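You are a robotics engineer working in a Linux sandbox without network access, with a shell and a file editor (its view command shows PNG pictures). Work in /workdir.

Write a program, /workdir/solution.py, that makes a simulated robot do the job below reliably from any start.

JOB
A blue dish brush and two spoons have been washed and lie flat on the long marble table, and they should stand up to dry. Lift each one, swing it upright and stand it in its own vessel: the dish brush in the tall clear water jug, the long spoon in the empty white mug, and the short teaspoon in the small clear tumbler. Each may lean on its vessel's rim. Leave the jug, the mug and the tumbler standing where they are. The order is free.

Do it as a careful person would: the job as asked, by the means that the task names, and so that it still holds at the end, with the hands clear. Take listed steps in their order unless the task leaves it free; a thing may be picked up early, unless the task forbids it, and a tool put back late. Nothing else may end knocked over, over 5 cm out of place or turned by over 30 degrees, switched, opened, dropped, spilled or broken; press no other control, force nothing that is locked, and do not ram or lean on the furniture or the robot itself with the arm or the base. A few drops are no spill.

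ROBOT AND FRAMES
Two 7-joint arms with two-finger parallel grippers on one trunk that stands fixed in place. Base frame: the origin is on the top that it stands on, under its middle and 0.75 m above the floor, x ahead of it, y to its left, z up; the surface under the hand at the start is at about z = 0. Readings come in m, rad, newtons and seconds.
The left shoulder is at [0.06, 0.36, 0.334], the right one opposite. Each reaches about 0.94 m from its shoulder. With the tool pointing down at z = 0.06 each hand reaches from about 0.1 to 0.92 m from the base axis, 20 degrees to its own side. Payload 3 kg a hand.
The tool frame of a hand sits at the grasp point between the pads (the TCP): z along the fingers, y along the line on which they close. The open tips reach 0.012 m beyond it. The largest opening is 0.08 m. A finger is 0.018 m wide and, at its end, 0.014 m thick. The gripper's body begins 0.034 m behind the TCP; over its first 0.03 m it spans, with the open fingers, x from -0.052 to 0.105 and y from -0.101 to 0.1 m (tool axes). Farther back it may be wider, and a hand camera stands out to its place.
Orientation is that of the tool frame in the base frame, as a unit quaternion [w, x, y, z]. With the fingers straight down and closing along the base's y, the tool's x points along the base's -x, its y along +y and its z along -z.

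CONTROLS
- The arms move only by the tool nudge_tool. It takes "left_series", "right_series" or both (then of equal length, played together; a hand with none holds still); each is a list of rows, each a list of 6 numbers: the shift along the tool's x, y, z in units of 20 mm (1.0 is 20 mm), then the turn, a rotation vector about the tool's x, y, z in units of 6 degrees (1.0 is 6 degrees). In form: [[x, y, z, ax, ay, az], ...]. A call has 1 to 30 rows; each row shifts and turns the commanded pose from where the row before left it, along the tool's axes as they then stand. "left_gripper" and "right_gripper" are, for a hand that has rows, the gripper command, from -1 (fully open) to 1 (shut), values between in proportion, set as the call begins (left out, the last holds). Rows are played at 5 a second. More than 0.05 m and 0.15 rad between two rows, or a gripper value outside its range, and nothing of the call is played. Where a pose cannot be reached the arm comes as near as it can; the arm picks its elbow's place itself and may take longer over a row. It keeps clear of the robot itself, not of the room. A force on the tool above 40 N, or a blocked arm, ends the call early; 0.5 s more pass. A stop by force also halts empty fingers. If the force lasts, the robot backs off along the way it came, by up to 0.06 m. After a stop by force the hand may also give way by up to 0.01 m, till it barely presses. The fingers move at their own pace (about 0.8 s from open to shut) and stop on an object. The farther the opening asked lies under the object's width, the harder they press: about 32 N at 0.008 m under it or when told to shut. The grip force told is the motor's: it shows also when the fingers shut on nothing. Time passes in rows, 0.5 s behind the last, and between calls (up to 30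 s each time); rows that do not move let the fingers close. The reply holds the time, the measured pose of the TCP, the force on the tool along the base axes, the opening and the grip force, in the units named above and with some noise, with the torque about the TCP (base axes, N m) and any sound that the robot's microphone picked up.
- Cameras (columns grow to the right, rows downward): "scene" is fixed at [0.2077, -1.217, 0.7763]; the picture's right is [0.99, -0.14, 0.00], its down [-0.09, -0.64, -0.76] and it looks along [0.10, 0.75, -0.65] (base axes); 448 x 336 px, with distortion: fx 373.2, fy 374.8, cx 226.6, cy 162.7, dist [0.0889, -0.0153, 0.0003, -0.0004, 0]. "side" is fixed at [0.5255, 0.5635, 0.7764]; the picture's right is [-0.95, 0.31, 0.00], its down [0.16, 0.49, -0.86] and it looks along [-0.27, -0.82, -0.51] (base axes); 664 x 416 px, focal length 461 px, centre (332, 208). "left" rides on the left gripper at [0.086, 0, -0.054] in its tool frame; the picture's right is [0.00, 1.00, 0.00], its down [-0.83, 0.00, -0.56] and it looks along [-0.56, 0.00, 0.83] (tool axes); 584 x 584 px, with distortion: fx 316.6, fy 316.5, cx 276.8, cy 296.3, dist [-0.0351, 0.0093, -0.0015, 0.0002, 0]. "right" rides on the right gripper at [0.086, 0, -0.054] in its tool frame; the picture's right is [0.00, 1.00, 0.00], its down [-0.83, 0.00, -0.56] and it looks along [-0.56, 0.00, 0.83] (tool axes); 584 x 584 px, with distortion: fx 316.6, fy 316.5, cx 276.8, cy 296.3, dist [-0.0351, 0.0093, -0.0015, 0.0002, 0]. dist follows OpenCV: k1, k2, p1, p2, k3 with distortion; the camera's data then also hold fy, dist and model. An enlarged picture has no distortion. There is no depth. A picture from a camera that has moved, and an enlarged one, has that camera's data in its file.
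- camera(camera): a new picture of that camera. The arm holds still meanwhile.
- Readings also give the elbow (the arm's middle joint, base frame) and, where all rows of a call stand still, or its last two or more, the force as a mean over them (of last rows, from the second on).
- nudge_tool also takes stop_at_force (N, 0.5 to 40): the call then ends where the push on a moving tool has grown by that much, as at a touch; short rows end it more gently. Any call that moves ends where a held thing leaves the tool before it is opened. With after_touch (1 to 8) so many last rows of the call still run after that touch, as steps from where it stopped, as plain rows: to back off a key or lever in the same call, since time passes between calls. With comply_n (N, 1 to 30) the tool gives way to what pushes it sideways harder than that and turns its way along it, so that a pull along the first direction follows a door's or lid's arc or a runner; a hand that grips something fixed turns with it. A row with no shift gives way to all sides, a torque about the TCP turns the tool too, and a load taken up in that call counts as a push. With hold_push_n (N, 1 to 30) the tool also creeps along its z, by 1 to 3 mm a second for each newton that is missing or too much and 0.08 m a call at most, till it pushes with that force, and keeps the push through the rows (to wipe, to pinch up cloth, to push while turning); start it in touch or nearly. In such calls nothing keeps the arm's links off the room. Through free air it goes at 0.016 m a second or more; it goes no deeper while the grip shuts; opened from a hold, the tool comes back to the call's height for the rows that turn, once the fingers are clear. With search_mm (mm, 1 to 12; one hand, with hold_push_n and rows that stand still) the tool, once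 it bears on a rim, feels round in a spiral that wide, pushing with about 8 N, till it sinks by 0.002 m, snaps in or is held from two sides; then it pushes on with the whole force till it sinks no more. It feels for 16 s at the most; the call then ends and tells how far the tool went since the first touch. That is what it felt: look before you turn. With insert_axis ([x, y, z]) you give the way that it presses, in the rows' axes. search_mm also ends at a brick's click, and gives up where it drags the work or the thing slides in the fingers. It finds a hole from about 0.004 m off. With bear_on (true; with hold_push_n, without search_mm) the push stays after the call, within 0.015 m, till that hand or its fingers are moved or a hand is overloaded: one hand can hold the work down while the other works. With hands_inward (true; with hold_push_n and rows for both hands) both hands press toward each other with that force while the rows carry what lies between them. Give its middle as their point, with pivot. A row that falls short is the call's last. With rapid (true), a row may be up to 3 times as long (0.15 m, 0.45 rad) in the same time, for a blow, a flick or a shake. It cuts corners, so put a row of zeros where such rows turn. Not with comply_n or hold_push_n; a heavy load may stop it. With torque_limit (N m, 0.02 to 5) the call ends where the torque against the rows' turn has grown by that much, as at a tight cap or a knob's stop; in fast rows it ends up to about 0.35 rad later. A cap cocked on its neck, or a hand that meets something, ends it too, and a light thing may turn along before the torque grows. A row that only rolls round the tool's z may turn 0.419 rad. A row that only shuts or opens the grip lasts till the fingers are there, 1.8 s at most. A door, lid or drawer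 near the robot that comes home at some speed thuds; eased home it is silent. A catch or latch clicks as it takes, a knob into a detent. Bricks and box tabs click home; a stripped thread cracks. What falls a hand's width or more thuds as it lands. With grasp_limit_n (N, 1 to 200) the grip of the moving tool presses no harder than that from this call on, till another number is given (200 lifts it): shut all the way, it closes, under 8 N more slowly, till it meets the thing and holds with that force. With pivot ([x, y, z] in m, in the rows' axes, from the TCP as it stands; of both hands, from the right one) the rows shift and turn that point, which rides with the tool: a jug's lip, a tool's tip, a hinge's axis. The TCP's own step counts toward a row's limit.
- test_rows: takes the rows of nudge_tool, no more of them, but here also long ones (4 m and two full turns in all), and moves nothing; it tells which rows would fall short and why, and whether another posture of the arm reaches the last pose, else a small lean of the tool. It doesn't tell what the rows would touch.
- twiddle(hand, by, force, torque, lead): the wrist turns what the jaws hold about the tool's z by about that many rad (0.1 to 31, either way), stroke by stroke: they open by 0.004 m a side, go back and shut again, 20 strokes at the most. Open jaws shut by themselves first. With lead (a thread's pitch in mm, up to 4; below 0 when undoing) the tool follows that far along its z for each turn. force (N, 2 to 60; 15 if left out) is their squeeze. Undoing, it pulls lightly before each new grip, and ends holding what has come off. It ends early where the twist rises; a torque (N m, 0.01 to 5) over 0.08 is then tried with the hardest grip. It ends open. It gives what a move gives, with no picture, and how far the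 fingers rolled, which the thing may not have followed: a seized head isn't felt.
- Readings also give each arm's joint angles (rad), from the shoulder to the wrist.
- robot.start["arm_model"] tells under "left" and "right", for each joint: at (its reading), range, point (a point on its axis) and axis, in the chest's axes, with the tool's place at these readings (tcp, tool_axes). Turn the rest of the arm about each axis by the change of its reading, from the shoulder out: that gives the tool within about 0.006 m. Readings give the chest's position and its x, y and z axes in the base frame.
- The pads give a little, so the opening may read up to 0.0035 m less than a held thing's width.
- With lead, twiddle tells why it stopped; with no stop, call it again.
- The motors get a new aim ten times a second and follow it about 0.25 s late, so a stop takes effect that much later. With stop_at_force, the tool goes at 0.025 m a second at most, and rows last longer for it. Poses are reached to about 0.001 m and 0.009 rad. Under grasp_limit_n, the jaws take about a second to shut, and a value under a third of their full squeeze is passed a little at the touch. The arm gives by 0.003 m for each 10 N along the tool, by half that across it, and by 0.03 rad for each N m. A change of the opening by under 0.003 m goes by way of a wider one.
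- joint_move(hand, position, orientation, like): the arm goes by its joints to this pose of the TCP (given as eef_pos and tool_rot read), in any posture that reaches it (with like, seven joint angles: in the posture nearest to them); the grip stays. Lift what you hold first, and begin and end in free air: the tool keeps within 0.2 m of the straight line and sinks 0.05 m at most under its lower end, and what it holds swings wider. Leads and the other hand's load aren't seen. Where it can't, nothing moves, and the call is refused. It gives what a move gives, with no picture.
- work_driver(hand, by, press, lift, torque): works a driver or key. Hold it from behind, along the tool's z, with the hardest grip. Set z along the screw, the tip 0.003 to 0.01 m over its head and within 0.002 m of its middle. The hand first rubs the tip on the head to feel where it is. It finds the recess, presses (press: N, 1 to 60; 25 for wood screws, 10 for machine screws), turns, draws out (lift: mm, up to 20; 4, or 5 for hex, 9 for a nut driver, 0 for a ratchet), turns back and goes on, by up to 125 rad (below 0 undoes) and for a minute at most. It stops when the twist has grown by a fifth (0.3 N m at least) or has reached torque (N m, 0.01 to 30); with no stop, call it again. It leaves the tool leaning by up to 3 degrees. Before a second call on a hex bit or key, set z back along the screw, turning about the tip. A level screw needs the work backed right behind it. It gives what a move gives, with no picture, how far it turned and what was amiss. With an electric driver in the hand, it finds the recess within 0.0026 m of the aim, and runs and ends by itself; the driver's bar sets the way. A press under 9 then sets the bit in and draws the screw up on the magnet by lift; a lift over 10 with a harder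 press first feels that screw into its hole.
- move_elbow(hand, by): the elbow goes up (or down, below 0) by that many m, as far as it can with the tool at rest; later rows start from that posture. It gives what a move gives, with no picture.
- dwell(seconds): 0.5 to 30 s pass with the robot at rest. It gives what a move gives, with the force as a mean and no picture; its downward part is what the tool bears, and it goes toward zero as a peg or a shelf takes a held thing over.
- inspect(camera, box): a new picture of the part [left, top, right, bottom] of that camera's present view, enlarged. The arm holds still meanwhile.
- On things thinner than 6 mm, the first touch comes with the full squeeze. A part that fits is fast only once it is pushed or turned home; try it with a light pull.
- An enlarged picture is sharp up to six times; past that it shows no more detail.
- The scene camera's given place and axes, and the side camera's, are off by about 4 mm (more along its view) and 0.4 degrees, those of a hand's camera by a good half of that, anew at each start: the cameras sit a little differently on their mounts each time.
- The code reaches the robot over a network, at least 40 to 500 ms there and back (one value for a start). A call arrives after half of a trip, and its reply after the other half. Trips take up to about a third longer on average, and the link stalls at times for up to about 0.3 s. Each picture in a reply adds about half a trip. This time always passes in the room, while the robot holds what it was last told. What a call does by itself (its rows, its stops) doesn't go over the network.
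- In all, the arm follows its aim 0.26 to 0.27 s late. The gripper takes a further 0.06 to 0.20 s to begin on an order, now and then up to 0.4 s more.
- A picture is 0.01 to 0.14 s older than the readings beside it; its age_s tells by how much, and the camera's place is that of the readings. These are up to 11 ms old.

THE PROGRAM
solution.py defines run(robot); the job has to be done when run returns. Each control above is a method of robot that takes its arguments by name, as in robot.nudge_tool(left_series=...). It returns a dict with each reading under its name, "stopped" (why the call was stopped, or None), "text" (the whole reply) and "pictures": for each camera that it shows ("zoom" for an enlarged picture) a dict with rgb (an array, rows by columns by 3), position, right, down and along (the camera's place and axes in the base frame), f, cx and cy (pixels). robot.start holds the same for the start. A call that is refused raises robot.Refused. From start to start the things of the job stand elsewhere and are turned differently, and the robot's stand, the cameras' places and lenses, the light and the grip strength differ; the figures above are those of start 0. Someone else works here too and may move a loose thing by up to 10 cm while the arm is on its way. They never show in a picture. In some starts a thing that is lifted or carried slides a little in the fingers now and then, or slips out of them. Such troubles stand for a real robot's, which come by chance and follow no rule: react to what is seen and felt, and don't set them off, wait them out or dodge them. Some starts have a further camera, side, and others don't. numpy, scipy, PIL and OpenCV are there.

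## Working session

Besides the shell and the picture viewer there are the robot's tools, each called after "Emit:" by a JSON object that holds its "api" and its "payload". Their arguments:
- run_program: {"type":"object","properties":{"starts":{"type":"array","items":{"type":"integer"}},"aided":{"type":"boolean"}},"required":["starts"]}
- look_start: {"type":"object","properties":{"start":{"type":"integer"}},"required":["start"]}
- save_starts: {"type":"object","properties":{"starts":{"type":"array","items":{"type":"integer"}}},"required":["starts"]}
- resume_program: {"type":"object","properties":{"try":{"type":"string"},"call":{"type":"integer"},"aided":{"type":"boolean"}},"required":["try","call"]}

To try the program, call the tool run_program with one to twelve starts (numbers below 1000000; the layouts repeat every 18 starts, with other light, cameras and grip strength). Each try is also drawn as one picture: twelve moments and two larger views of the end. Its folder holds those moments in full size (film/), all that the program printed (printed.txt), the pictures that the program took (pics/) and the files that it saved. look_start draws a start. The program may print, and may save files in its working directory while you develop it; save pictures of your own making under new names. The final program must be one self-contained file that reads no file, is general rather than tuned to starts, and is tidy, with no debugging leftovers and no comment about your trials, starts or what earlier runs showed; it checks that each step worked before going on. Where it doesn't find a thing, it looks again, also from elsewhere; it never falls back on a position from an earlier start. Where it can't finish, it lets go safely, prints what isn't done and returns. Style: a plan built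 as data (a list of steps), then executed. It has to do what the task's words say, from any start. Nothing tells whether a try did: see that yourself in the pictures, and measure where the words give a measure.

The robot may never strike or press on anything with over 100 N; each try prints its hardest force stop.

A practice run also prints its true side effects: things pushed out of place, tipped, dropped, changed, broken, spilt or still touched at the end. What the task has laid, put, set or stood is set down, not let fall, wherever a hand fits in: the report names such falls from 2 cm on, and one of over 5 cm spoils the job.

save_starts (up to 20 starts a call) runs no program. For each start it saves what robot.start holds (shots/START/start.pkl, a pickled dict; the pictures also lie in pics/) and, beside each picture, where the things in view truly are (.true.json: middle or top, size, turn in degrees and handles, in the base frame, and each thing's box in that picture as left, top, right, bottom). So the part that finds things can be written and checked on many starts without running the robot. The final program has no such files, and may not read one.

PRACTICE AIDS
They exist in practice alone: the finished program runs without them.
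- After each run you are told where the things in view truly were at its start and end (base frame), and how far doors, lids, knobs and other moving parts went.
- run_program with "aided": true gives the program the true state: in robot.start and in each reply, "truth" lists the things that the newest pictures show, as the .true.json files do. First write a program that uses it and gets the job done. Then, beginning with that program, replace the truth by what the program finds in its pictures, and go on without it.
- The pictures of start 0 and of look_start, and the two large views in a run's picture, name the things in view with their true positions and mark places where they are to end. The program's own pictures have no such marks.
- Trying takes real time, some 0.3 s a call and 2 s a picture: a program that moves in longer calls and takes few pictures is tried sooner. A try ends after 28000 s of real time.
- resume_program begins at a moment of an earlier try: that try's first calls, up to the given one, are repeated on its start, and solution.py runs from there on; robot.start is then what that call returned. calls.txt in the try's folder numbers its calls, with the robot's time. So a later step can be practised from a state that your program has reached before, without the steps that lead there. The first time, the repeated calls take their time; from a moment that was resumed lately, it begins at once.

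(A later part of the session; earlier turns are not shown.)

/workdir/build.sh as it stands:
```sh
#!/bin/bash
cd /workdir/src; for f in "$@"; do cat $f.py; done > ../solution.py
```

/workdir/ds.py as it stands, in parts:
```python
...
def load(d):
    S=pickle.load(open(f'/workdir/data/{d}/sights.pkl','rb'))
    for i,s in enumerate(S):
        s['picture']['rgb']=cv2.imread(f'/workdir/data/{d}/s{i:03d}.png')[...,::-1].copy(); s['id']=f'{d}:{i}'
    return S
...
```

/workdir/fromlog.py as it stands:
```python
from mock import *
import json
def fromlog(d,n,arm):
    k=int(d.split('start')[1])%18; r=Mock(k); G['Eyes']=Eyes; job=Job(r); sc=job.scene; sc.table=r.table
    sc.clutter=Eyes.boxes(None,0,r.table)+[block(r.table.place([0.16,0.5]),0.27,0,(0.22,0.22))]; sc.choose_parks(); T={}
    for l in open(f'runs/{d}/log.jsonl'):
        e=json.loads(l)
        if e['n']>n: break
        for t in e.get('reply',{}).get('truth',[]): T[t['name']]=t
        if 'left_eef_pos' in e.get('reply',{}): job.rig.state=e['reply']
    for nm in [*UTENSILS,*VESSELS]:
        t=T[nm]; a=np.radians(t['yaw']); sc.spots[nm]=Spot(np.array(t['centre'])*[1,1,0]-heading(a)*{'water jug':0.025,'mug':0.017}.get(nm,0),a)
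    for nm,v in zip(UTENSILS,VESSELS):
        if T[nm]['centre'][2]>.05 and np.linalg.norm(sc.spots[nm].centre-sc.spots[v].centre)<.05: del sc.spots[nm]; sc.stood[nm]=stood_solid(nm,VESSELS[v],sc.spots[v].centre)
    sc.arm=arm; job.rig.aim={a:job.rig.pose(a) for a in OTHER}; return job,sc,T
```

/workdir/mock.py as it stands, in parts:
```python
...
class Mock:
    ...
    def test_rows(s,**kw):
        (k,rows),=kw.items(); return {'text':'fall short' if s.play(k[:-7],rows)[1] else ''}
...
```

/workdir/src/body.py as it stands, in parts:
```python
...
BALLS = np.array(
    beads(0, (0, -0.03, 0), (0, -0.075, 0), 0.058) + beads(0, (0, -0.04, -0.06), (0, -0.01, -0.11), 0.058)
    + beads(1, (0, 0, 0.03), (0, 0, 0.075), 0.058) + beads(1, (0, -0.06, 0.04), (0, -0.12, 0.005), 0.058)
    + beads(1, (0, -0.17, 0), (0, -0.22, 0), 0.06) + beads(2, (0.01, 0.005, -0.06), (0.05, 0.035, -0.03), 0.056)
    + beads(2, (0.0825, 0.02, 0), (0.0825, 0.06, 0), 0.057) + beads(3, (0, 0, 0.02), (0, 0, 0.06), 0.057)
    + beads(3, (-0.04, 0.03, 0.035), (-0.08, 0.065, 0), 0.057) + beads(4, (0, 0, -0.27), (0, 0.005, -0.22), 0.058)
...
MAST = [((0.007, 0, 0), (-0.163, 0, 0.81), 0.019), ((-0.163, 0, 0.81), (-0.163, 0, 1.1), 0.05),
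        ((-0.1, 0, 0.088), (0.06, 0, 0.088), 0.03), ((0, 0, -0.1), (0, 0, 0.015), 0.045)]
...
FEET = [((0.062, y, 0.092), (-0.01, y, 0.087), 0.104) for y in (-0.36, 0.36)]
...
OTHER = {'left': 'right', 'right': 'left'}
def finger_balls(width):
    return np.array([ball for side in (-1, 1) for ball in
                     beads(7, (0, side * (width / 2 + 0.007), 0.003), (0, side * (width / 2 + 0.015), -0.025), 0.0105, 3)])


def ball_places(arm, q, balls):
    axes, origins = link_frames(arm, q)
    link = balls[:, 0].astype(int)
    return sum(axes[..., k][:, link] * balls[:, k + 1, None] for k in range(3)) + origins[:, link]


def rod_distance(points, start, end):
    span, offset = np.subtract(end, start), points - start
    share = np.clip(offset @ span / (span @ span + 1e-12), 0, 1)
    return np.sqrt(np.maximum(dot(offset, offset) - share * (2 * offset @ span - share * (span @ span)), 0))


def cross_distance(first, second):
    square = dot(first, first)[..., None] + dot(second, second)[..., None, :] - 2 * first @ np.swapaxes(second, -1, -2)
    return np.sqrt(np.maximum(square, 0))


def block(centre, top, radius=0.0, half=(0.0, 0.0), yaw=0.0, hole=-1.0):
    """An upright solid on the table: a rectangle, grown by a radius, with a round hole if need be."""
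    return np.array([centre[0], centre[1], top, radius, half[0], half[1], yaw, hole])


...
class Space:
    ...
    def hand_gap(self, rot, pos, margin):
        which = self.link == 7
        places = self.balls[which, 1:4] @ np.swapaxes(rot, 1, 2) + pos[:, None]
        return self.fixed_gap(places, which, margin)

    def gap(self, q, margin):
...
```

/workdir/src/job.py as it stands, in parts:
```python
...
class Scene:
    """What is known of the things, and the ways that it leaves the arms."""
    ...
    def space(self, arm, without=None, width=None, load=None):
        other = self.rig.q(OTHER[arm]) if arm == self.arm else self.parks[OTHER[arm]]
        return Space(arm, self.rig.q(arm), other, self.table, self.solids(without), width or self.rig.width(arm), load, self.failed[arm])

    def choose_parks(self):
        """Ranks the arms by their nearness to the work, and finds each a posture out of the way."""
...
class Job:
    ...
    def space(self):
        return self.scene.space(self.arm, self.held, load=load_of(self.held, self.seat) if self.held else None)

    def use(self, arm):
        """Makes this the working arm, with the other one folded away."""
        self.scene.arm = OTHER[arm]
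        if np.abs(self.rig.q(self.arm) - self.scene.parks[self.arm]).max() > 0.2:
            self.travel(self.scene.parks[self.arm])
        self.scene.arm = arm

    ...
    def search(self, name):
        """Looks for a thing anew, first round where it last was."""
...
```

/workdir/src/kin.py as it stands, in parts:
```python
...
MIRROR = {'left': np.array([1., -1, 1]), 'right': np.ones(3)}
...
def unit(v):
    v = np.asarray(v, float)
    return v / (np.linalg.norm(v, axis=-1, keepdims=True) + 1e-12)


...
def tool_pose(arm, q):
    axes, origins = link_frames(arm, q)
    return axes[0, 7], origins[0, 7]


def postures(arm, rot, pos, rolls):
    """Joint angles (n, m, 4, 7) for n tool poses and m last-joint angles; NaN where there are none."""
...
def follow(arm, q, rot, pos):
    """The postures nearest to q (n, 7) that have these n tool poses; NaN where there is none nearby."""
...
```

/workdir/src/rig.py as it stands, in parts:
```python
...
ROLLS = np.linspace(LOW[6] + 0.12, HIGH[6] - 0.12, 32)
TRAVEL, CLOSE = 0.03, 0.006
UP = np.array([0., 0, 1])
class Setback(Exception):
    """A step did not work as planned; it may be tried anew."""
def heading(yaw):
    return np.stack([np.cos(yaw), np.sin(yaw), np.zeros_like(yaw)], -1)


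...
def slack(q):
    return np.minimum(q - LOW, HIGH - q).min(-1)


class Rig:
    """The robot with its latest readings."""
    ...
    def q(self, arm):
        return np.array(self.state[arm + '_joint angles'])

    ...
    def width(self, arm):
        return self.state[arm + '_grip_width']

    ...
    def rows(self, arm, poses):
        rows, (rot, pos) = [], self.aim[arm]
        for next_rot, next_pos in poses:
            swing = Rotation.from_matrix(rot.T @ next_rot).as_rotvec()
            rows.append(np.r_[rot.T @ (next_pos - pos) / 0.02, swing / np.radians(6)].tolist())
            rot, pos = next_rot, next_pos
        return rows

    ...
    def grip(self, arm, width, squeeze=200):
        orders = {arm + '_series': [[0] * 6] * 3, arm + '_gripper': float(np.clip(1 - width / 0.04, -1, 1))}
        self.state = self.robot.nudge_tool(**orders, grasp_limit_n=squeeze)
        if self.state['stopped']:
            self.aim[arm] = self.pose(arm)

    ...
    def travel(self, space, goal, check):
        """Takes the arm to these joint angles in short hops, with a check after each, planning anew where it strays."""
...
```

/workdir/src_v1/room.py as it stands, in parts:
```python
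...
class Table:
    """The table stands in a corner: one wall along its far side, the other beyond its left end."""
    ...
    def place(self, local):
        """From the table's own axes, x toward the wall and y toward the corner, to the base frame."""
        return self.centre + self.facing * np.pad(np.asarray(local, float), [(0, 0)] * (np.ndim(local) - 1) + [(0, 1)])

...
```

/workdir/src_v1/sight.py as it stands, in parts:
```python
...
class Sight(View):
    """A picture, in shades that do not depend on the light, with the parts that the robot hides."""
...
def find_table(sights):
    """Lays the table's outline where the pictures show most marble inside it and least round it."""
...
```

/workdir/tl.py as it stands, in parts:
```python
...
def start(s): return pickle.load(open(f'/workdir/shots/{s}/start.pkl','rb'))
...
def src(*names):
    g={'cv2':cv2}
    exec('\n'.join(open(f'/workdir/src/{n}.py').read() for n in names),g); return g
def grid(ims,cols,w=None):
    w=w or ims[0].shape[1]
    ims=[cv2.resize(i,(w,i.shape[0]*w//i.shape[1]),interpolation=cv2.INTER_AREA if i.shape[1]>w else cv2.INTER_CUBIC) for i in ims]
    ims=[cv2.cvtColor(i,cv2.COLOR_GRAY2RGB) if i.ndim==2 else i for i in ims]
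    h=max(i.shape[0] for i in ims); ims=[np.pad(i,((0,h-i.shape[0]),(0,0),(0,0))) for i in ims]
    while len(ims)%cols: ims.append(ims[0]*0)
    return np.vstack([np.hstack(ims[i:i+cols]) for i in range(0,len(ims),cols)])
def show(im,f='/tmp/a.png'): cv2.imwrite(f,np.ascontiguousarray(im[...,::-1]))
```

```bash
cd /workdir; cat src/expb.py src/expc.py; grep -l bound.pkl *.py; python3 - <<'E'
import pickle; b=pickle.load(open('bound.pkl','rb')); print(type(b),len(b)); print(b[0] if isinstance(b,list) else [ (x.shape if hasattr(x,'shape') else len(x)) for x in b])
E
for f in $(grep -l bound.pkl *.py); do echo "## $f"; cat $f; done | head -90
```

```text
np.set_printoptions(precision=4,suppress=True,linewidth=200)
PAIRS={'dish brush':'water jug','spoon':'mug','teaspoon':'tumbler'}
class Lab:
    def __init__(s,robot):
        s.robot=robot; s.rig=Rig(robot); s.W={}; s.arm='right'; s.see(robot.start['truth'])
        s.b=(np.array([-0.6,-1.3,0]),np.array([0.67,0.66,0.95]))
        s.sol=[block(t['centre'],0.095,0,(0.113,0.063),np.radians(t['yaw'])) for t in robot.start['truth'] if t['name'].startswith('bamboo')]
        hop=s.rig.hop
        def hop2(arm,q):
            try: hop(arm,q)
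            except Setback as e:
                print('HOP FAILED',e,s.rig.q(arm),q,s.rig.pose(arm)[1],tool_pose(arm,q)[1]); print(s.rig.slide(arm,[tool_pose(arm,q)]))
        s.rig.hop=hop2
    def see(s,truth):
        for t in truth:
            n=t['name']
            if n in UTENSILS or n in VESSELS:
                a=np.radians(t['yaw']); s.W[n]=Spot(np.array(t['centre'])*[1,1,0]-heading(a)*{'water jug':0.025,'mug':0.017}.get(n,0),a)
    def sp(s,a=None,skip=None,w=0.08,load=None):
        a=a or s.arm; return Space(a,s.rig.q(a),s.rig.q(OTHER[a]),s.b,s.sol+[x for k in s.W if k!=skip for x in solids_of(k,s.W[k])],w,load)
    def say(s,msg,n=None,pic=False):
        rig,arm=s.rig,s.arm; txt=''
        r=s.robot.camera(camera=arm) if pic else rig.state
        for t in r.get('truth',[]):
            if t['name']==n:
                R,p=rig.pose(arm); c=R.T@(t['centre']-p); h=R.T@(t['handles'][0]-p); d=c-h
                txt='c %s yaw %d tilt %d | hand h %s pitch %.0f'%(t['centre'],t['yaw'],t['tilt'],np.round(h*1000,1),np.degrees(np.arctan2(d[0],d[2])))
        if pic: s.see(r['truth'])
        print('%-7s'%msg,'w',rig.width(arm),(rig.state['stopped'] or '')[:70],txt)
    def pick(s,n,g,off=0.001,**opt):
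        rig,arm=s.rig,s.arm; S=s.sp(None,n,UTENSILS[n].opening)
        P=clear_ways(S,pick_paths(n,s.W[n],g),0.006,60)
        print('==',n,np.round([g.back,np.degrees(g.tilt),g.side,np.degrees(g.skew)],3),opt,len(P))
        if not P: return None
        p=min(P,key=lambda p:p.cost+0.3*np.linalg.norm(p.first-rig.q(arm)))
        rig.grip(arm,UTENSILS[n].opening); rig.travel(S,p.first); old=s.W[n]; s.say('hover',n,True)
        if np.linalg.norm(old.centre-s.W[n].centre)>0.003: print('moved'); return s.pick(n,g,off,**opt)
        R,x=p.poses[-1]; rig.slide(arm,[p.poses[1],(R,x+0.008*UP)]); rig.slide(arm,[(R,x-0.006*UP)],0.002,stop_at_force=3)
        rig.slide(arm,[(R,rig.pose(arm)[1]+off*UP)]); rig.grip(arm,0,**opt); s.say('shut',n)
        return p
import pickle, time, os
np.set_printoptions(precision=3,suppress=True,linewidth=200)
CAM_P=np.array([0.086,0,-0.054]); CAM_R=np.array([[0,1,0],[-0.8275,0,-0.5613],[-0.5613,0,0.8275]]).T
def look_pose(eye,target,down):
    z=unit(np.array(target)-eye); y=unit(np.array(down)-dot(np.array(down),z)*z); C=np.stack([np.cross(y,z),y,z],1)
    R=C@CAM_R.T
    return R,np.array(eye)-R@CAM_P
def quat(R): return np.roll(Rotation.from_matrix(R).as_quat(),1).tolist()
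def near(arm,R,p,q0):
    Q=postures(arm,R,p,np.linspace(LOW[6],HIGH[6],200)).reshape(-1,7); Q=Q[~np.isnan(Q[:,0])]
    return Q[np.argmin(((Q-q0)**2).sum(1))]

def jm(robot,arm,q):
    R,p=tool_pose(arm,q)
    try:
        r=robot.joint_move(hand=arm,position=p.tolist(),orientation=quat(R),like=list(map(float,q)))
    except robot.Refused as e:
        print('refused',np.array(q),e); return None
    print('jm err',np.array(r[arm+'_joint angles'])-q,r['time'],r['stopped']); return r
def pose(r,arm):
    return Rotation.from_quat(np.roll(r[arm+'_tool_rot'],-1)).as_matrix(),np.array(r[arm+'_eef_pos'])
def rows(R,p,poses):
    out=[]
    for R1,p1 in poses:
        out.append((R.T@(p1-p)/0.02).tolist()+(Rotation.from_matrix(R.T@R1).as_rotvec()/np.radians(6)).tolist()); R,p=R1,p1
    return out
def rz(a): return Rotation.from_euler('z',a,degrees=True).as_matrix()
def ry(a): return Rotation.from_euler('y',a,degrees=True).as_matrix()
def rx(a): return Rotation.from_euler('x',a,degrees=True).as_matrix()
DOWN=np.diag([-1.,1,-1])
an6.py
an7.py
<class 'list'> 332
(array([[-0.13569032, -0.98832798, -0.0692527 ],
       [-0.82868881,  0.15152761, -0.53880816],
       [ 0.54301288, -0.01572211, -0.83957717]]), array([0.02014196, 0.15671088, 0.015     ]), 0.0, 'left', 0.008, 0.0, array([ 0.545,  0.574,  0.775,  2.271, -2.253,  0.117, -1.508]))
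## an6.py
from tl import *
import re,sys
globals().update(src('kin','body','expc'))
D=[]
for f in ('runs/006_start1/log.pkl','runs/009_start12/log.pkl'):
  for l in pickle.load(open(f,'rb')):
    if l[0]!='probe' or l[5][0]==0: continue
    m=re.search(r'\(row (\d+): ([^;]*); short by ([\d.]+) m and ([\d.]+)',l[6])
    if not m or 'body' not in m[2] or int(m[1])<3: continue
    P=l[4]; p=P[int(m[1])-1]+unit(P[0]-P[1])*float(m[3])-l[5]
    D.append((l[3],p,l[7] if len(l)>7 else 0.0,l[1],float(m[3]),float(m[4]),l[2]))
pickle.dump(D,open('bound.pkl','wb')); print(len(D))
rowsx=[]
for R,p,w,arm,s,sr,q in D:
    u=unit(p*[1,1,0])
    if abs(R[:,1]@u)<0.02 and R[2,0]>0.3 and w<0.005: rowsx.append((np.degrees(np.arctan2(p[1],p[0])),p[2],np.hypot(p[0],p[1]),np.degrees(np.arccos(-R[2,2])),s,sr))
print(np.array(sorted(rowsx)))
## an7.py
from tl import *
from scipy.optimize import least_squares
globals().update(src('kin','body','expc'))
D=pickle.load(open('bound.pkl','rb'))
R=np.array([d[0] for d in D]); P=np.array([d[1] for d in D]); W=np.array([d[2] for d in D]); ARM=np.array([d[3] for d in D])
def model(x,full=False):
    body=x[:12].reshape(3,4); h=x[12:]
    n=len(P); z=np.zeros(n)
    pts=[(np.c_[z,s*(W/2+h[0]),z+h[1]],0.012) for s in(-1,1)]+[(np.c_[z,z+s*h[2],z+h[3]],h[4]) for s in(-1,0,1)]+[(np.c_[z+h[5],z,z+h[6]],h[7])]+[(np.c_[z,s*(W/2+h[8]),z+h[9]],h[10]) for s in(-1,1)]
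    d=np.array([[np.linalg.norm(np.einsum('nij,nj->ni',R,c)+P-b[:3],axis=1)-r-b[3] for b in body] for c,r in pts])
    if full: return d.reshape(-1,n).argmin(0)
    return d.min((0,1))
best=None
rng=np.random.default_rng(0)
for t in range(30):
    x0=np.r_[0,0,0.08,0.105,-0.06,0,0.07,0.11,0,0,0.2,0.08, 0.007,0,0.07,-0.07,0.03,0.09,-0.06,0.015,0.015,-0.025,0.012]
    x0=x0+rng.normal(0,0.008,len(x0))
    f=least_squares(model,x0,loss='soft_l1',f_scale=0.002)
    if best is None or f.cost<best.cost: best=f
print(best.x[:12].reshape(3,4),best.x[12:]); r=model(best.x); print(np.percentile(r,[0,5,25,50,75,95,100])*1000)
k=model(best.x,True); print([(int(i//3),int(i%3),int((k==i).sum())) for i in np.unique(k)])
for i in np.argsort(-np.abs(r))[:14]: print(ARM[i],'%.4f'%r[i],k[i]//3,k[i]%3,P[i],R[i][:,2],R[i][:,0],W[i])
```

```bash
cd /workdir; cat > an20.py <<'E'
from fromlog import *
def parts(arm,q,oq,w):
    balls=np.vstack([BALLS,finger_balls(w)]); P=ball_places(arm,q,balls)[0]; r=balls[:,4]; out=[]
    for a,b,t in FEET:
        d=np.where(balls[:,0]>=2,rod_distance(P,a,b)-t-r,9); out.append((d.min(),'foot%+d'%np.sign(a[1]),balls[d.argmin(),:4]))
    for i,(a,b,t) in enumerate(MAST):
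        d=rod_distance(P,a,b)-t-r; out.append((d.min(),'mast%d'%i,balls[d.argmin(),:4]))
    O=ball_places(OTHER[arm],oq,BALLS)[0]; d=cross_distance(P,O)-r[:,None]-BALLS[:,4]; i,j=np.unravel_index(d.argmin(),d.shape); out.append((d.min(),'other %s'%O[j].round(3),balls[i,:4]))
    return sorted(out,key=lambda o:o[0])[:2]
for d in ('024_start19','024_start27'):
  L=[json.loads(l) for l in open(f'runs/{d}/log.jsonl')]; st=None
  for e in L:
    r=e.get('reply',{})
    if e['call']=='test_rows' and 'fall short' in r['text'] or (d[-2:]=='19' and e['n'] in(252,254)):
        (k,rows),=[(k,v) for k,v in e['kw'].items() if 'series' in k]; arm=k[:-7]; q=np.array(st[arm+'_joint angles']); R,p=tool_pose(arm,q)
        print(d,e['n'],arm,'w',st[arm+'_grip_width'],r.get('text','')[:120])
        for i,row in enumerate([[0]*6]+rows[:6]):
            p=p+R@np.array(row[:3])*0.02; R=R@Rotation.from_rotvec(np.array(row[3:])*np.radians(6)).as_matrix(); q=follow(arm,q[None],R[None],p[None])[0]
            if np.isnan(q[0]): break
            if i in(0,2,4,6): print('  ',i,p,[('%.3f'%g,n,b) for g,n,b in parts(arm,q,st[OTHER[arm]+'_joint angles'],st[arm+'_grip_width'])])
    if 'left_eef_pos' in r: st=r
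E
python3 an20.py | sed 's/array//g; s/  */ /g'
```

```text
024_start19 35 right w 0.0798 right hand would fall short: row 4 (row 4: the arm would meet the robot's body; short by 0.025 m and 0.0 rad; another po
 0 [ 0.12 -0.144 0.083] [('0.042', 'foot-1', ([ 7. , 0. , -0.082, -0.052])), ('0.072', 'mast2', ([7. , 0. , 0.047, 0.003]))]
 2 [ 0.12 -0.172 0.068] [('0.022', 'foot-1', ([ 7. , 0. , -0.082, -0.052])), ('0.090', 'mast2', ([ 7. , 0. , 0.082, -0.052]))]
 4 [ 0.12 -0.224 0.039] [('-0.000', 'foot-1', ([ 7. , 0. , -0.082, -0.052])), ('0.128', 'mast2', ([ 7. , 0. , 0.082, -0.052]))]
 6 [ 0.12 -0.204 0.033] [('0.011', 'foot-1', ([ 7. , 0. , -0.082, -0.052])), ('0.112', 'mast2', ([ 7. , 0. , 0.082, -0.052]))]
024_start19 131 left w 0.0799 left hand would fall short: row 4 (row 4: the arm would meet the robot's body; short by 0.005 m and 0.0 rad; another pos
 0 [ 0.203 -0.196 0.069] [('0.074', 'foot-1', ([7. , 0. , 0.047, 0.003])), ('0.075', 'other [ 0.11 -0.227 0.502]', ([ 4. , 0. , 0.075, -0.145]))]
 2 [ 0.192 -0.222 0.053] [('0.050', 'foot-1', ([7. , 0. , 0.047, 0.003])), ('0.060', 'other [ 0.11 -0.227 0.502]', ([ 4. , 0. , 0.04 , -0.185]))]
 4 [ 0.172 -0.27 0.024] [('0.004', 'foot-1', ([ 7. , 0.089, 0. , -0.06 ])), ('0.036', 'mast0', ([2. , 0.083, 0.06 , 0. ]))]
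 6 [ 0.18 -0.252 0.018] [('0.018', 'foot-1', ([ 7. , 0.089, 0. , -0.06 ])), ('0.039', 'mast0', ([2. , 0.083, 0.06 , 0. ]))]
024_start19 187 left w 0.0799 left hand would fall short: row 4 (row 4: the arm would meet the robot's body; short by 0.008 m and 0.0 rad; another pos
 0 [ 0.096 -0.141 0.071] [('0.019', 'mast2', ([ 7. , 0. , 0.082, -0.052])), ('0.063', 'foot-1', ([ 7. , 0. , -0.082, -0.052]))]
 2 [ 0.096 -0.169 0.056] [('0.039', 'mast2', ([ 7. , 0. , 0.082, -0.052])), ('0.041', 'foot-1', ([ 7. , 0. , -0.082, -0.052]))]
 4 [ 0.096 -0.221 0.027] [('0.010', 'foot-1', ([ 7. , 0. , -0.082, -0.052])), ('0.081', 'other [ 0.051 -0.356 0.224]', ([ 7. , 0.089, 0. , -0.06 ]))]
 6 [ 0.096 -0.201 0.021] [('0.024', 'foot-1', ([ 7. , 0. , -0.082, -0.052])), ('0.072', 'mast2', ([ 7. , 0. , 0.082, -0.052]))]
024_start19 252 left w 0.0072 
 0 [ 0.095 -0.198 0.015] [('0.009', 'foot-1', ([ 7. , 0. , -0.082, -0.052])), ('0.074', 'mast2', ([ 7. , 0. , 0.082, -0.052]))]
 2 [ 0.095 -0.199 0.034] [('0.003', 'foot-1', ([ 7. , 0. , -0.082, -0.052])), ('0.070', 'mast2', ([ 7. , 0. , 0.082, -0.052]))]
 4 [ 0.095 -0.199 0.049] [('0.002', 'foot-1', ([ 7. , 0. , -0.082, -0.052])), ('0.069', 'mast2', ([ 7. , 0. , 0.082, -0.052]))]
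 6 [ 0.095 -0.199 0.064] [('0.002', 'foot-1', ([ 7. , 0. , -0.082, -0.052])), ('0.069', 'mast2', ([ 7. , 0. , 0.082, -0.052]))]
024_start19 254 left w 0.0326 
 0 [ 0.094 -0.198 0.019] [('0.007', 'foot-1', ([ 7. , 0. , -0.082, -0.052])), ('0.072', 'mast2', ([ 7. , 0. , 0.082, -0.052]))]
 2 [ 0.094 -0.198 0.043] [('0.002', 'foot-1', ([ 7. , 0. , -0.082, -0.052])), ('0.068', 'mast2', ([ 7. , 0. , 0.082, -0.052]))]
 4 [ 0.094 -0.198 0.066] [('0.002', 'foot-1', ([ 7. , 0. , -0.082, -0.052])), ('0.068', 'mast2', ([ 7. , 0. , 0.082, -0.052]))]
024_start19 265 left w 0.0326 left hand would fall short: row 2, 3, 4, 5, 6 (row 2: the arm would meet the robot's body; short by 0.015 m and 0.0 rad;
 0 [ 0.093 -0.199 0.133] [('0.022', 'foot-1', ([ 7. , 0. , -0.082, -0.052])), ('0.063', 'other [ 0.051 -0.356 0.224]', ([ 7. , 0. , -0.082, -0.052]))]
 2 [ 0.093 -0.199 0.099] [('0.008', 'foot-1', ([ 7. , 0. , -0.082, -0.052])), ('0.075', 'other [ 0.051 -0.356 0.224]', ([ 7. , 0.089, 0. , -0.06 ]))]
 4 [ 0.092 -0.2 0.05 ] [('0.000', 'foot-1', ([ 7. , 0. , -0.082, -0.052])), ('0.068', 'mast2', ([ 7. , 0. , 0.082, -0.052]))]
 6 [ 0.092 -0.2 0.015] [('0.006', 'foot-1', ([ 7. , 0. , -0.082, -0.052])), ('0.074', 'mast2', ([ 7. , 0. , 0.082, -0.052]))]
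024_start19 273 left w 0.0326 left hand would fall short: row 5 (row 5: the arm would meet the robot's body; short by 0.008 m and 0.0 rad; no clear po
 0 [ 0.08 -0.151 0.133] [('0.035', 'other [ 0.099 -0.258 0.464]', ([4. , 0. , 0.08, 0. ])), ('0.050', 'foot-1', ([ 7. , 0. , -0.082, -0.052]))]
 2 [ 0.079 -0.151 0.099] [('0.035', 'mast2', ([ 7. , 0. , 0.082, -0.052])), ('0.036', 'foot-1', ([ 7. , 0. , -0.082, -0.052]))]
 4 [ 0.086 -0.175 0.05 ] [('0.012', 'foot-1', ([ 7. , 0. , -0.082, -0.052])), ('0.043', 'mast2', ([ 7. , 0. , 0.082, -0.052]))]
 6 [ 0.092 -0.199 0.015] [('0.002', 'foot-1', ([ 7. , 0. , -0.082, -0.052])), ('0.021', 'mast0', ([2. , 0.083, 0.06 , 0. ]))]
024_start27 62 left w 0.0316 left hand would fall short: row 1, 2 (row 1: the arm would meet the robot's body; short by 0.006 m and 0.052 rad; anothe
 0 [-0.105 0.479 0.072] [('0.017', 'foot+1', ([ 7. , 0. , -0.082, -0.052])), ('0.188', 'mast0', ([ 2. , 0.01 , 0.005, -0.06 ]))]
 2 [-0.117 0.48 0.069] [('0.020', 'foot+1', ([ 7. , 0. , -0.082, -0.052])), ('0.174', 'mast0', ([ 2. , 0.01 , 0.005, -0.06 ]))]
```

```bash
cd /workdir; cat > src/exp12.py <<'E'
import pickle, time
def run(robot):
    rig = Rig(robot); T = {t['name']: t for t in robot.start['truth']}
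    seed = int(abs(robot.start['left_eef_pos'][0]) * 1e4); rng = np.random.default_rng(seed)
    sights = [Sight(p, c, rig.state) for c, p in rig.state['pictures'].items()]
    sc = Scene(rig); sc.table = find_table(sights)
    sc.clutter = [block(sc.table.place([0.24, 0]), 0.24, 0, Table.HALF - [0.24, 0])]
    sc.choose_parks(); D = []; t0 = time.time()
    def check(s):
        if s: raise Setback(s)
    for arm in sc.arms:
        sc.arm = OTHER[arm]
        try: rig.travel(sc.space(sc.arm), sc.parks[sc.arm], check)
        except Setback as e: print('park', e); continue
        sc.arm = arm
        for count in range(11):
            w = rng.choice([0.004, 0.034, 0.08]); rig.grip(arm, w); S = sc.space(arm)
            foot = np.array([0.03, rng.choice([-0.36, 0.36]) if arm != sc.arms[0] else -0.36 * MIRROR[arm][1], 0])
            rot = Rotation.random(4000, rng).as_matrix(); rot = rot[rot[:, 2, 2] < -0.45]
            pos = foot + heading(rng.uniform(0, 6.3) + rng.normal(0, 0.4, len(rot))) * rng.uniform(0.15, 0.3, (len(rot), 1)) + np.outer(rng.uniform(0.06, 0.12, len(rot)), UP)
            g = S.hand_gap(rot, pos, TRAVEL); k = (g > 0) & (g < 0.02); rot, pos = rot[k][:200], pos[k][:200]
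            if not len(rot): continue
            q = postures(arm, rot, pos, ROLLS).reshape(-1, 7); q = q[slack(q) > 0.4]
            q = q[np.argsort(np.linalg.norm(q - S.q, axis=1))[:400]]
            q = q[S.gap(q, TRAVEL) > 0] if len(q) else q
            if not len(q): continue
            try: rig.travel(S, q[0], check)
            except Setback as e: print(e); continue
            R0, p0 = rig.aim[arm]
            for _ in range(36):
                R1 = R0 @ Rotation.from_rotvec(rng.normal(0, 0.35, 3)).as_matrix()
                p1 = p0 + rng.normal(0, 0.02, 3); p1[2] = rng.uniform(0.015, 0.12)
                away = unit((p1 - foot) * [1, 1, 0]); p1 = p1 + 0.02 * away
                d = unit(-away + rng.normal(0, 0.25, 3) * [1, 1, 0.3])
                poses = [(R1, p1)] + [(R1, p1 + d * 0.006 * i) for i in range(1, 27)]
                try: text = robot.test_rows(**{arm + '_series': rig.rows(arm, poses)})['text']
                except robot.Refused as e: continue
                D.append(dict(arm=arm, q=rig.q(arm), other=rig.q(OTHER[arm]), w=rig.width(arm), R=R1, p=p1, d=d, text=text))
            pickle.dump(D, open('probes.pkl', 'wb'))
            if time.time() - t0 > 800: return
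    print(len(D))
E
./build.sh kin cam body rig things plan room sight job exp12; python3 -c "import solution"
```

```text
(no output)
```

Emit:
{"api": "run_program", "payload": {"starts": [0,1,12,16], "aided": true}}

```text
start 0: the program ran to its end; ended at 446 s after 649 calls; force stops 0; side effects: none; picture: runs/025_start0/film.png
truly, at the start (base frame, m): dish brush middle [0.211, -0.695, 0.02], turned -42.0 degrees; water jug middle [0.461, -0.672, 0.105], turned 49.0 degrees; spoon middle [0.222, -0.05, 0.009], turned 9.0 degrees; mug middle [0.61, -0.465, 0.048], turned 72.0 degrees; teaspoon middle [0.167, -0.152, 0.007], turned 26.0 degrees; tumbler middle [0.413, -0.396, 0.046], turned -134.0 degrees; bamboo lid middle [0.41, -0.1, 0.085], turned -93.0 degrees; tissue middle [0.407, -0.1, 0.068]; bamboo lid middle [0.585, -0.03, 0.085], turned -88.0 degrees; tissue box middle [0.41, -0.1, 0.041], turned -93.0 degrees
truly, at the end (base frame, m): dish brush middle [0.211, -0.695, 0.02], turned -42.0 degrees; water jug middle [0.461, -0.672, 0.105], turned 49.0 degrees; spoon middle [0.222, -0.05, 0.009], turned 9.0 degrees; mug middle [0.61, -0.465, 0.048], turned 72.0 degrees; teaspoon middle [0.167, -0.152, 0.007], turned 26.0 degrees; tumbler middle [0.413, -0.396, 0.046], turned -134.0 degrees; bamboo lid middle [0.41, -0.1, 0.085], turned -93.0 degrees; tissue middle [0.407, -0.1, 0.068]; tissue box middle [0.41, -0.1, 0.041], turned -93.0 degrees; microfibre cloth middle [0.293, 0.145, 0.007]

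start 1: the program ran to its end; ended at 226 s after 724 calls; force stops 0; side effects: none; picture: runs/025_start1/film.png
truly, at the start (base frame, m): dish brush middle [0.141, -0.559, 0.02], turned -116.0 degrees; water jug middle [0.588, -0.756, 0.105], turned -164.0 degrees; spoon middle [0.085, -0.131, 0.009], turned 163.0 degrees; mug middle [0.611, -0.503, 0.048], turned -41.0 degrees; teaspoon middle [0.054, -0.277, 0.007], turned -176.0 degrees; tumbler middle [0.431, -0.384, 0.046], turned 12.0 degrees; bamboo lid middle [0.585, -0.13, 0.085], turned -88.0 degrees; bamboo lid middle [0.41, -0.2, 0.085], turned -93.0 degrees; tissue middle [0.407, -0.2, 0.068]
truly, at the end (base frame, m): dish brush middle [0.141, -0.559, 0.02], turned -116.0 degrees; water jug middle [0.588, -0.756, 0.105], turned -164.0 degrees; spoon middle [0.085, -0.131, 0.009], turned 163.0 degrees; mug middle [0.611, -0.503, 0.048], turned -41.0 degrees; teaspoon middle [0.054, -0.277, 0.007], turned -176.0 degrees; tumbler middle [0.431, -0.384, 0.046], turned 12.0 degrees
612

start 12: the program ran to its end; ended at 409 s after 743 calls; force stops 0; side effects: none; picture: runs/025_start12/film.png
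truly, at the start (base frame, m): dish brush middle [0.215, -0.64, 0.02], turned -62.0 degrees; water jug middle [0.467, -0.603, 0.105], turned 69.0 degrees; spoon middle [0.147, 0.0, 0.009], turned -77.0 degrees; mug middle [0.58, -0.242, 0.048], turned -176.0 degrees; teaspoon middle [-0.036, -0.236, 0.007], turned 165.0 degrees; tumbler middle [0.384, -0.369, 0.046], turned -54.0 degrees; bamboo lid middle [0.41, -0.1, 0.085], turned -93.0 degrees; tissue middle [0.407, -0.1, 0.068]; bamboo lid middle [0.585, -0.03, 0.085], turned -88.0 degrees
truly, at the end (base frame, m): dish brush middle [0.215, -0.64, 0.02], turned -62.0 degrees; water jug middle [0.467, -0.603, 0.105], turned 69.0 degrees; spoon middle [0.147, 0.0, 0.009], turned -77.0 degrees; mug middle [0.58, -0.242, 0.048], turned -176.0 degrees; teaspoon middle [-0.036, -0.236, 0.007], turned 165.0 degrees; tumbler middle [0.384, -0.369, 0.046], turned -54.0 degrees; bamboo lid middle [0.41, -0.1, 0.085], turned -93.0 degrees; tissue middle [0.407, -0.1, 0.068]; tissue box middle [0.41, -0.1, 0.041], turned -93.0 degrees
the right arm does not keep to its way

start 16: the program ran to its end; ended at 410 s after 755 calls; force stops 0; side effects: none; picture: runs/025_start16/film.png
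truly, at the start (base frame, m): dish brush middle [0.144, -0.763, 0.02], turned -82.0 degrees; water jug middle [0.369, -0.808, 0.105], turned -168.0 degrees; spoon middle [0.079, -0.18, 0.009], turned 178.0 degrees; mug middle [0.559, -0.716, 0.048], turned -126.0 degrees; teaspoon middle [0.208, -0.373, 0.007], turned 143.0 degrees; tumbler middle [0.301, -0.557, 0.046], turned -145.0 degrees; bamboo lid middle [0.585, -0.13, 0.085], turned -88.0 degrees; bamboo lid middle [0.41, -0.2, 0.085], turned -93.0 degrees; tissue middle [0.407, -0.2, 0.068]; tissue box middle [0.585, -0.13, 0.041], turned -88.0 degrees; tissue box middle [0.41, -0.2, 0.041], turned -93.0 degrees; tissue refill pack middle [0.57, 0.12, 0.025]
truly, at the end (base frame, m): dish brush middle [0.144, -0.763, 0.02], turned -82.0 degrees; water jug middle [0.369, -0.808, 0.105], turned -168.0 degrees; spoon middle [0.079, -0.18, 0.009], turned 178.0 degrees; mug middle [0.559, -0.716, 0.048], turned -126.0 degrees; teaspoon middle [0.208, -0.373, 0.007], turned 143.0 degrees; tumbler middle [0.301, -0.557, 0.046], turned -145.0 degrees; tissue middle [0.407, -0.2, 0.068]; bamboo lid middle [0.41, -0.2, 0.085], turned -93.0 degrees; tissue box middle [0.41, -0.2, 0.041], turned -93.0 degrees; microfibre cloth middle [0.293, 0.045, 0.007]; bamboo lid middle [0.585, -0.13, 0.085], turned -88.0 degrees; tissue box middle [0.585, -0.13, 0.041], turned -88.0 degrees
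```

```bash
cd /workdir; cat > an21.py <<'E'
from tl import *
import re,collections
globals().update(src('kin','cam','body'))
D=[];why=collections.Counter()
for f in glob.glob('runs/025_*/probes.pkl'):
  for l in pickle.load(open(f,'rb')):
    m=re.search(r'\(row (\d+): ([^;]*); short by ([\d.]+) m and ([\d.]+)',l['text'])
    why[m[2] if m else 'none']+=1
    if not m or 'body' not in m[2] or int(m[1])<3: continue
    k=int(m[1])-1
    if float(m[3])>0.0075 or float(m[4])>0.01: why['odd']+=1; continue
    p=l['p']+l['d']*(0.006*k-float(m[3])); arm=l['arm']; q=l['q']; R0,p0=tool_pose(arm,q)
    for s in np.linspace(0,1,6)[1:]:
        q=follow(arm,q[None],(R0@Rotation.from_rotvec(s*Rotation.from_matrix(R0.T@l['R']).as_rotvec()).as_matrix())[None],(p0+s*(p-p0))[None])[0]
    D.append(dict(l,p=p,qb=q))
print(why,len(D)); pickle.dump(D,open('bound2.pkl','wb'))
res=[]
for l in D:
    if np.isnan(l['qb'][0]): continue
    balls=np.vstack([BALLS,finger_balls(l['w'])]); P=ball_places(l['arm'],l['qb'],balls)[0]
    d=np.min([np.where(balls[:,0]>=2,rod_distance(P,a,b)-t-balls[:,4],9) for a,b,t in FEET],0); res.append((d.min(),d.argmin() ,l['w']))
res=np.array(res); balls=np.vstack([BALLS,finger_balls(0)])
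for i in np.unique(res[:,1]).astype(int):
    r=res[res[:,1]==i,0]; print(balls[i],len(r),np.percentile(r,[5,25,50,75,95])*1000)
E
python3 an21.py
```

```text
Counter({"the arm would meet the robot's body": 1474, 'none': 673, 'odd': 291, 'the arm would meet the other arm': 88, 'joint 4 at its end (1 is at the shoulder)': 80, 'joint 2, 4 at its end (1 is at the shoulder)': 38, 'joint 1, 4 at its end (1 is at the shoulder)': 7, 'joint 4, 7 at its end (1 is at the shoulder)': 7, 'the arm is stretched': 5, 'joint 1, 7 at its end (1 is at the shoulder)': 2, 'joint 4, 6 at its end (1 is at the shoulder)': 1, 'joint 2 at its end (1 is at the shoulder)': 1}) 1066
[4.    0.    0.035 0.    0.054] 1 [-19.415 -19.415 -19.415 -19.415 -19.415]
[4.    0.    0.08  0.    0.054] 1 [-13.76 -13.76 -13.76 -13.76 -13.76]
[5.    0.    0.    0.005 0.053] 1 [-35.413 -35.413 -35.413 -35.413 -35.413]
[5.    0.088 0.04  0.    0.05 ] 7 [-13.439  35.195  89.053 106.041 117.441]
[ 5.     0.088 -0.012  0.     0.05 ] 10 [-10.121  -4.14    0.522   6.928  10.759]
[6.    0.    0.    0.06  0.048] 1 [-4.729 -4.729 -4.729 -4.729 -4.729]
[ 6.    -0.013 -0.072  0.086  0.025] 1 [-16.686 -16.686 -16.686 -16.686 -16.686]
[ 6.     0.013 -0.072  0.086  0.025] 9 [-15.157 -13.353 -10.989  -5.921  -1.006]
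[ 7.     0.    -0.082 -0.052  0.022] 74 [-12.733  -5.592  -0.638   6.309  18.612]
[ 7.     0.     0.082 -0.052  0.022] 190 [-13.803  -7.301  -3.149   5.833  47.829]
[ 7.     0.    -0.075 -0.08   0.028] 3 [-4.355 -1.986  0.976  1.223  1.421]
[ 7.     0.     0.075 -0.08   0.028] 16 [-10.94   -8.204  -2.094   2.572   6.071]
[ 7.     0.     0.068 -0.1    0.03 ] 12 [-13.758  -0.314   1.979   4.417   9.465]
[ 7.    -0.035 -0.015 -0.07   0.022] 32 [-10.733  -4.815  -0.707   2.804  10.649]
[ 7.    -0.035  0.015 -0.07   0.022] 31 [-8.45  -0.725  4.881  9.175 35.944]
[ 7.    -0.035 -0.015 -0.1    0.022] 11 [-15.149 -13.048  -3.081  -0.878   2.829]
[ 7.    -0.035  0.015 -0.1    0.022] 4 [-13.744  -8.015  -0.902   4.111   4.8  ]
[ 7.     0.089  0.    -0.06   0.022] 148 [-29.158 -15.665  -9.687  -1.171  14.304]
[ 7.     0.    -0.007  0.003  0.011] 204 [-8.418 -3.977 -0.353  5.023 14.747]
[7.    0.    0.007 0.003 0.011] 308 [-12.04   -4.598  -1.135   4.097  31.165]
```

```bash
cd /workdir; cat > an22.py <<'E'
from tl import *
from scipy.optimize import least_squares
globals().update(src('kin','cam','body'))
D=[l for l in pickle.load(open('bound2.pkl','rb')) if not np.isnan(l['qb'][0])]
for l in D:
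    balls=np.vstack([BALLS,finger_balls(l['w'])]); P=ball_places(l['arm'],l['qb'],balls)[0]
    d=np.min([np.where(balls[:,0]>=2,rod_distance(P,a,b)-t-balls[:,4],9) for a,b,t in FEET],0); l['g']=d.min(); l['link']=balls[d.argmin(),0]
D=[l for l in D if l['g']<0.03 and l['link']>=6]
R=np.array([l['R'] for l in D]); P=np.array([l['p'] for l in D]); W=np.array([l['w'] for l in D]); side=np.sign(P[:,1]); P=P-np.c_[0.06+0*W,0.36*side,0*W]
old=pickle.load(open('bound.pkl','rb'))
R=np.r_[R,[d[0] for d in old]]; P=np.r_[P,[d[1] for d in old]]; W=np.r_[W,[d[2] for d in old]]; side=np.r_[side,[1 if d[3]=='left' else -1 for d in old]]
n=len(P); z=np.zeros(n); print(n)
pickle.dump((R,P,W,side),open('bound3.pkl','wb'))
def model(x,nb,nh,full=False):
    body=x[:4*nb].reshape(nb,4); f=x[4*nb:4*nb+6]; h=x[4*nb+6:].reshape(nh,4)
    pts=[(np.c_[z,s*(W/2+f[0]),z+f[1]],0.012) for s in(-1,1)]+[(np.c_[z,s*(W/2+f[3]),z+f[4]],f[5]) for s in(-1,1)]+[(np.tile(c[:3],(n,1)),c[3]) for c in h]
    d=np.array([[np.linalg.norm(np.einsum('nij,nj->ni',R,c)+P-b[:3],axis=1)-r-b[3] for b in body] for c,r in pts])
    if full: return d.reshape(-1,n).argmin(0)
    return d.min((0,1))
rng=np.random.default_rng(0); best=None
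B=np.array([[0,0,.09,.104],[-.07,0,.087,.104],[0,0,.2,.08]]); H=np.array([[0,-.07,-.06,.035],[0,.07,-.06,.035],[0,0,-.07,.045],[.089,0,-.06,.012],[0,0,-.13,.05],[0,-.04,-.07,.035],[0,.04,-.07,.035]])
for t in range(14):
    x0=np.r_[B.ravel(),0.007,0,0,0.015,-0.025,0.012,H.ravel()] if best is None or t%3==0 else best.x.copy(); x0=x0+rng.normal(0,0.008,len(x0))
    f=least_squares(model,x0,loss='cauchy',f_scale=0.003,args=(len(B),len(H)),max_nfev=60)
    if best is None or f.cost<best.cost: best=f
x=best.x; print(x[:12].reshape(3,4),x[12:18],x[18:].reshape(-1,4),sep='\n'); r=model(x,3,len(H)); print(np.percentile(r,[0,5,25,50,75,95,100])*1000)
k=model(x,3,len(H),True); print([(int(i//3),int(i%3),int((k==i).sum()),round(1000*np.std(r[k==i]),1)) for i in np.unique(k)])
import matplotlib; matplotlib.use('Agg'); import matplotlib.pyplot as plt
fig,ax=plt.subplots(1,3,figsize=(13,4.5)); m=k//3<2; tip=np.einsum('nij,nj->ni',R,np.c_[z,np.where(k//3==0,-1,1)*(W/2+.007),z])+P
c=ax[0].scatter(tip[m,0],tip[m,1],c=tip[m,2],s=8); plt.colorbar(c); ax[0].axis('equal')
c=ax[1].scatter(tip[m,0],tip[m,1],c=r[m],s=8,vmin=-.01,vmax=.01,cmap='bwr'); ax[1].axis('equal'); ax[2].hist(r,60,(-.02,.02)); plt.savefig('/tmp/a.png')
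E
OMP_NUM_THREADS=1 python3 an22.py
```

```text
1327
[[ 0.004  0.006  0.097  0.103]
 [-0.07   0.     0.079  0.102]
 [-0.018  0.049  0.22   0.054]]
[ 0.006  0.001 -0.04   0.008 -0.015  0.019]
[[-0.001 -0.077 -0.052  0.022]
 [-0.001  0.076 -0.053  0.023]
 [-0.023  0.    -0.058  0.03 ]
 [ 0.085 -0.001 -0.067  0.019]
 [-0.     0.066 -0.098  0.032]
 [ 0.012 -0.005 -0.144  0.06 ]
 [ 0.054  0.169 -0.064 -0.077]]
[-42.281  -5.447  -1.999   0.064   3.069  11.298  29.468]
[(0, 0, 88, np.float64(7.7)), (0, 1, 157, np.float64(4.9)), (1, 0, 111, np.float64(6.2)), (1, 1, 183, np.float64(6.3)), (2, 0, 15, np.float64(6.4)), (2, 1, 16, np.float64(7.3)), (3, 0, 12, np.float64(4.6)), (3, 1, 38, np.float64(2.9)), (4, 0, 64, np.float64(5.8)), (4, 1, 70, np.float64(6.1)), (4, 2, 1, np.float64(0.0)), (5, 0, 107, np.float64(5.2)), (5, 1, 93, np.float64(3.9)), (6, 0, 46, np.float64(3.7)), (6, 1, 17, np.float64(6.1)), (7, 0, 107, np.float64(5.4)), (7, 1, 139, np.float64(5.7)), (7, 2, 2, np.float64(0.3)), (8, 0, 15, np.float64(3.2)), (8, 1, 11, np.float64(4.9)), (8, 2, 2, np.float64(4.7)), (9, 0, 18, np.float64(5.1)), (9, 1, 10, np.float64(3.8)), (9, 2, 1, np.float64(0.0)), (10, 1, 4, np.float64(0.3))]Traceback (most recent call last):
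  File "/workdir/an22.py", line 28, in <module>
    import matplotlib; matplotlib.use('Agg'); import matplotlib.pyplot as plt
    ^^^^^^^^^^^^^^^^^
ModuleNotFoundError: No module named 'matplotlib'
```

```bash
cd /workdir; cat > an23.py <<'E'
from tl import *
globals().update(src('kin','cam','body'))
D=[l for l in pickle.load(open('bound2.pkl','rb')) if not np.isnan(l['qb'][0])]
rows=[]
for l in D:
    balls=np.vstack([BALLS,finger_balls(l['w'])]); P=ball_places(l['arm'],l['qb'],balls)[0]
    d=np.min([np.where(balls[:,0]>=2,rod_distance(P,a,b)-t-balls[:,4],9) for a,b,t in FEET],0); i=d.argmin()
    if balls[i,0]<7 or d[i]>0.035: continue
    s=np.sign(P[i,1]); c=P[i]-[.06,.36*s,0]; own=(s>0)==(l['arm']=='left')
    kind=0 if i>=len(BALLS) else 1 if abs(balls[i,2])>.06 else 2 if balls[i,1]>0.05 else 3
    rows.append((*c,d[i],own,kind,s,balls[i,4]))
A=np.array(rows); ims=[]
for kind in range(4):
    im=np.full((420,420,3),255,np.uint8); a=A[A[:,5]==kind]
    for x,y,z,g,own,k,s,r in a:
        t=np.clip(g/0.015,-1,1); col=(255,int(200*(1-t)),int(200*(1-t))) if t>0 else (int(200*(1+t)),int(200*(1+t)),255)
        cv2.circle(im,(int(250+x*1100),int(210-y*1100)),3,col,-1 if own else 1)
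    ims.append(im); print(kind,len(a),'own',a[a[:,4]==1,3].mean(),a[a[:,4]==1,3].std(),'other',a[a[:,4]==0,3].mean(),a[a[:,4]==0,3].std())
for kind in (0,1):
    im=np.full((420,420,3),255,np.uint8); a=A[A[:,5]==kind]
    for x,y,z,g,own,k,s,r in a:
        t=np.clip(g/0.015,-1,1); col=(255,int(200*(1-t)),int(200*(1-t))) if t>0 else (int(200*(1+t)),int(200*(1+t)),255)
        cv2.circle(im,(int(210+np.arctan2(y,x+.03)*65),int(400-z*2000)),3,col,-1 if own else 1)
    ims.append(im)
show(grid(ims,3))
E
python3 an23.py
```

```text
0 492 own -0.0006324190589684655 0.008176757337528514 other 0.004422963651126651 0.003298712820575655
1 284 own -0.0014125940869710394 0.010062701138038553 other 0.002875414998873512 0.00686694418414577
2 142 own -0.010706707734380014 0.010958628271634305 other 0.001508950790821678 0.005885482855156825
3 75 own 0.0008839093530743403 0.007709579868378157 other -0.0004393679568404571 0.007368526415210376
```

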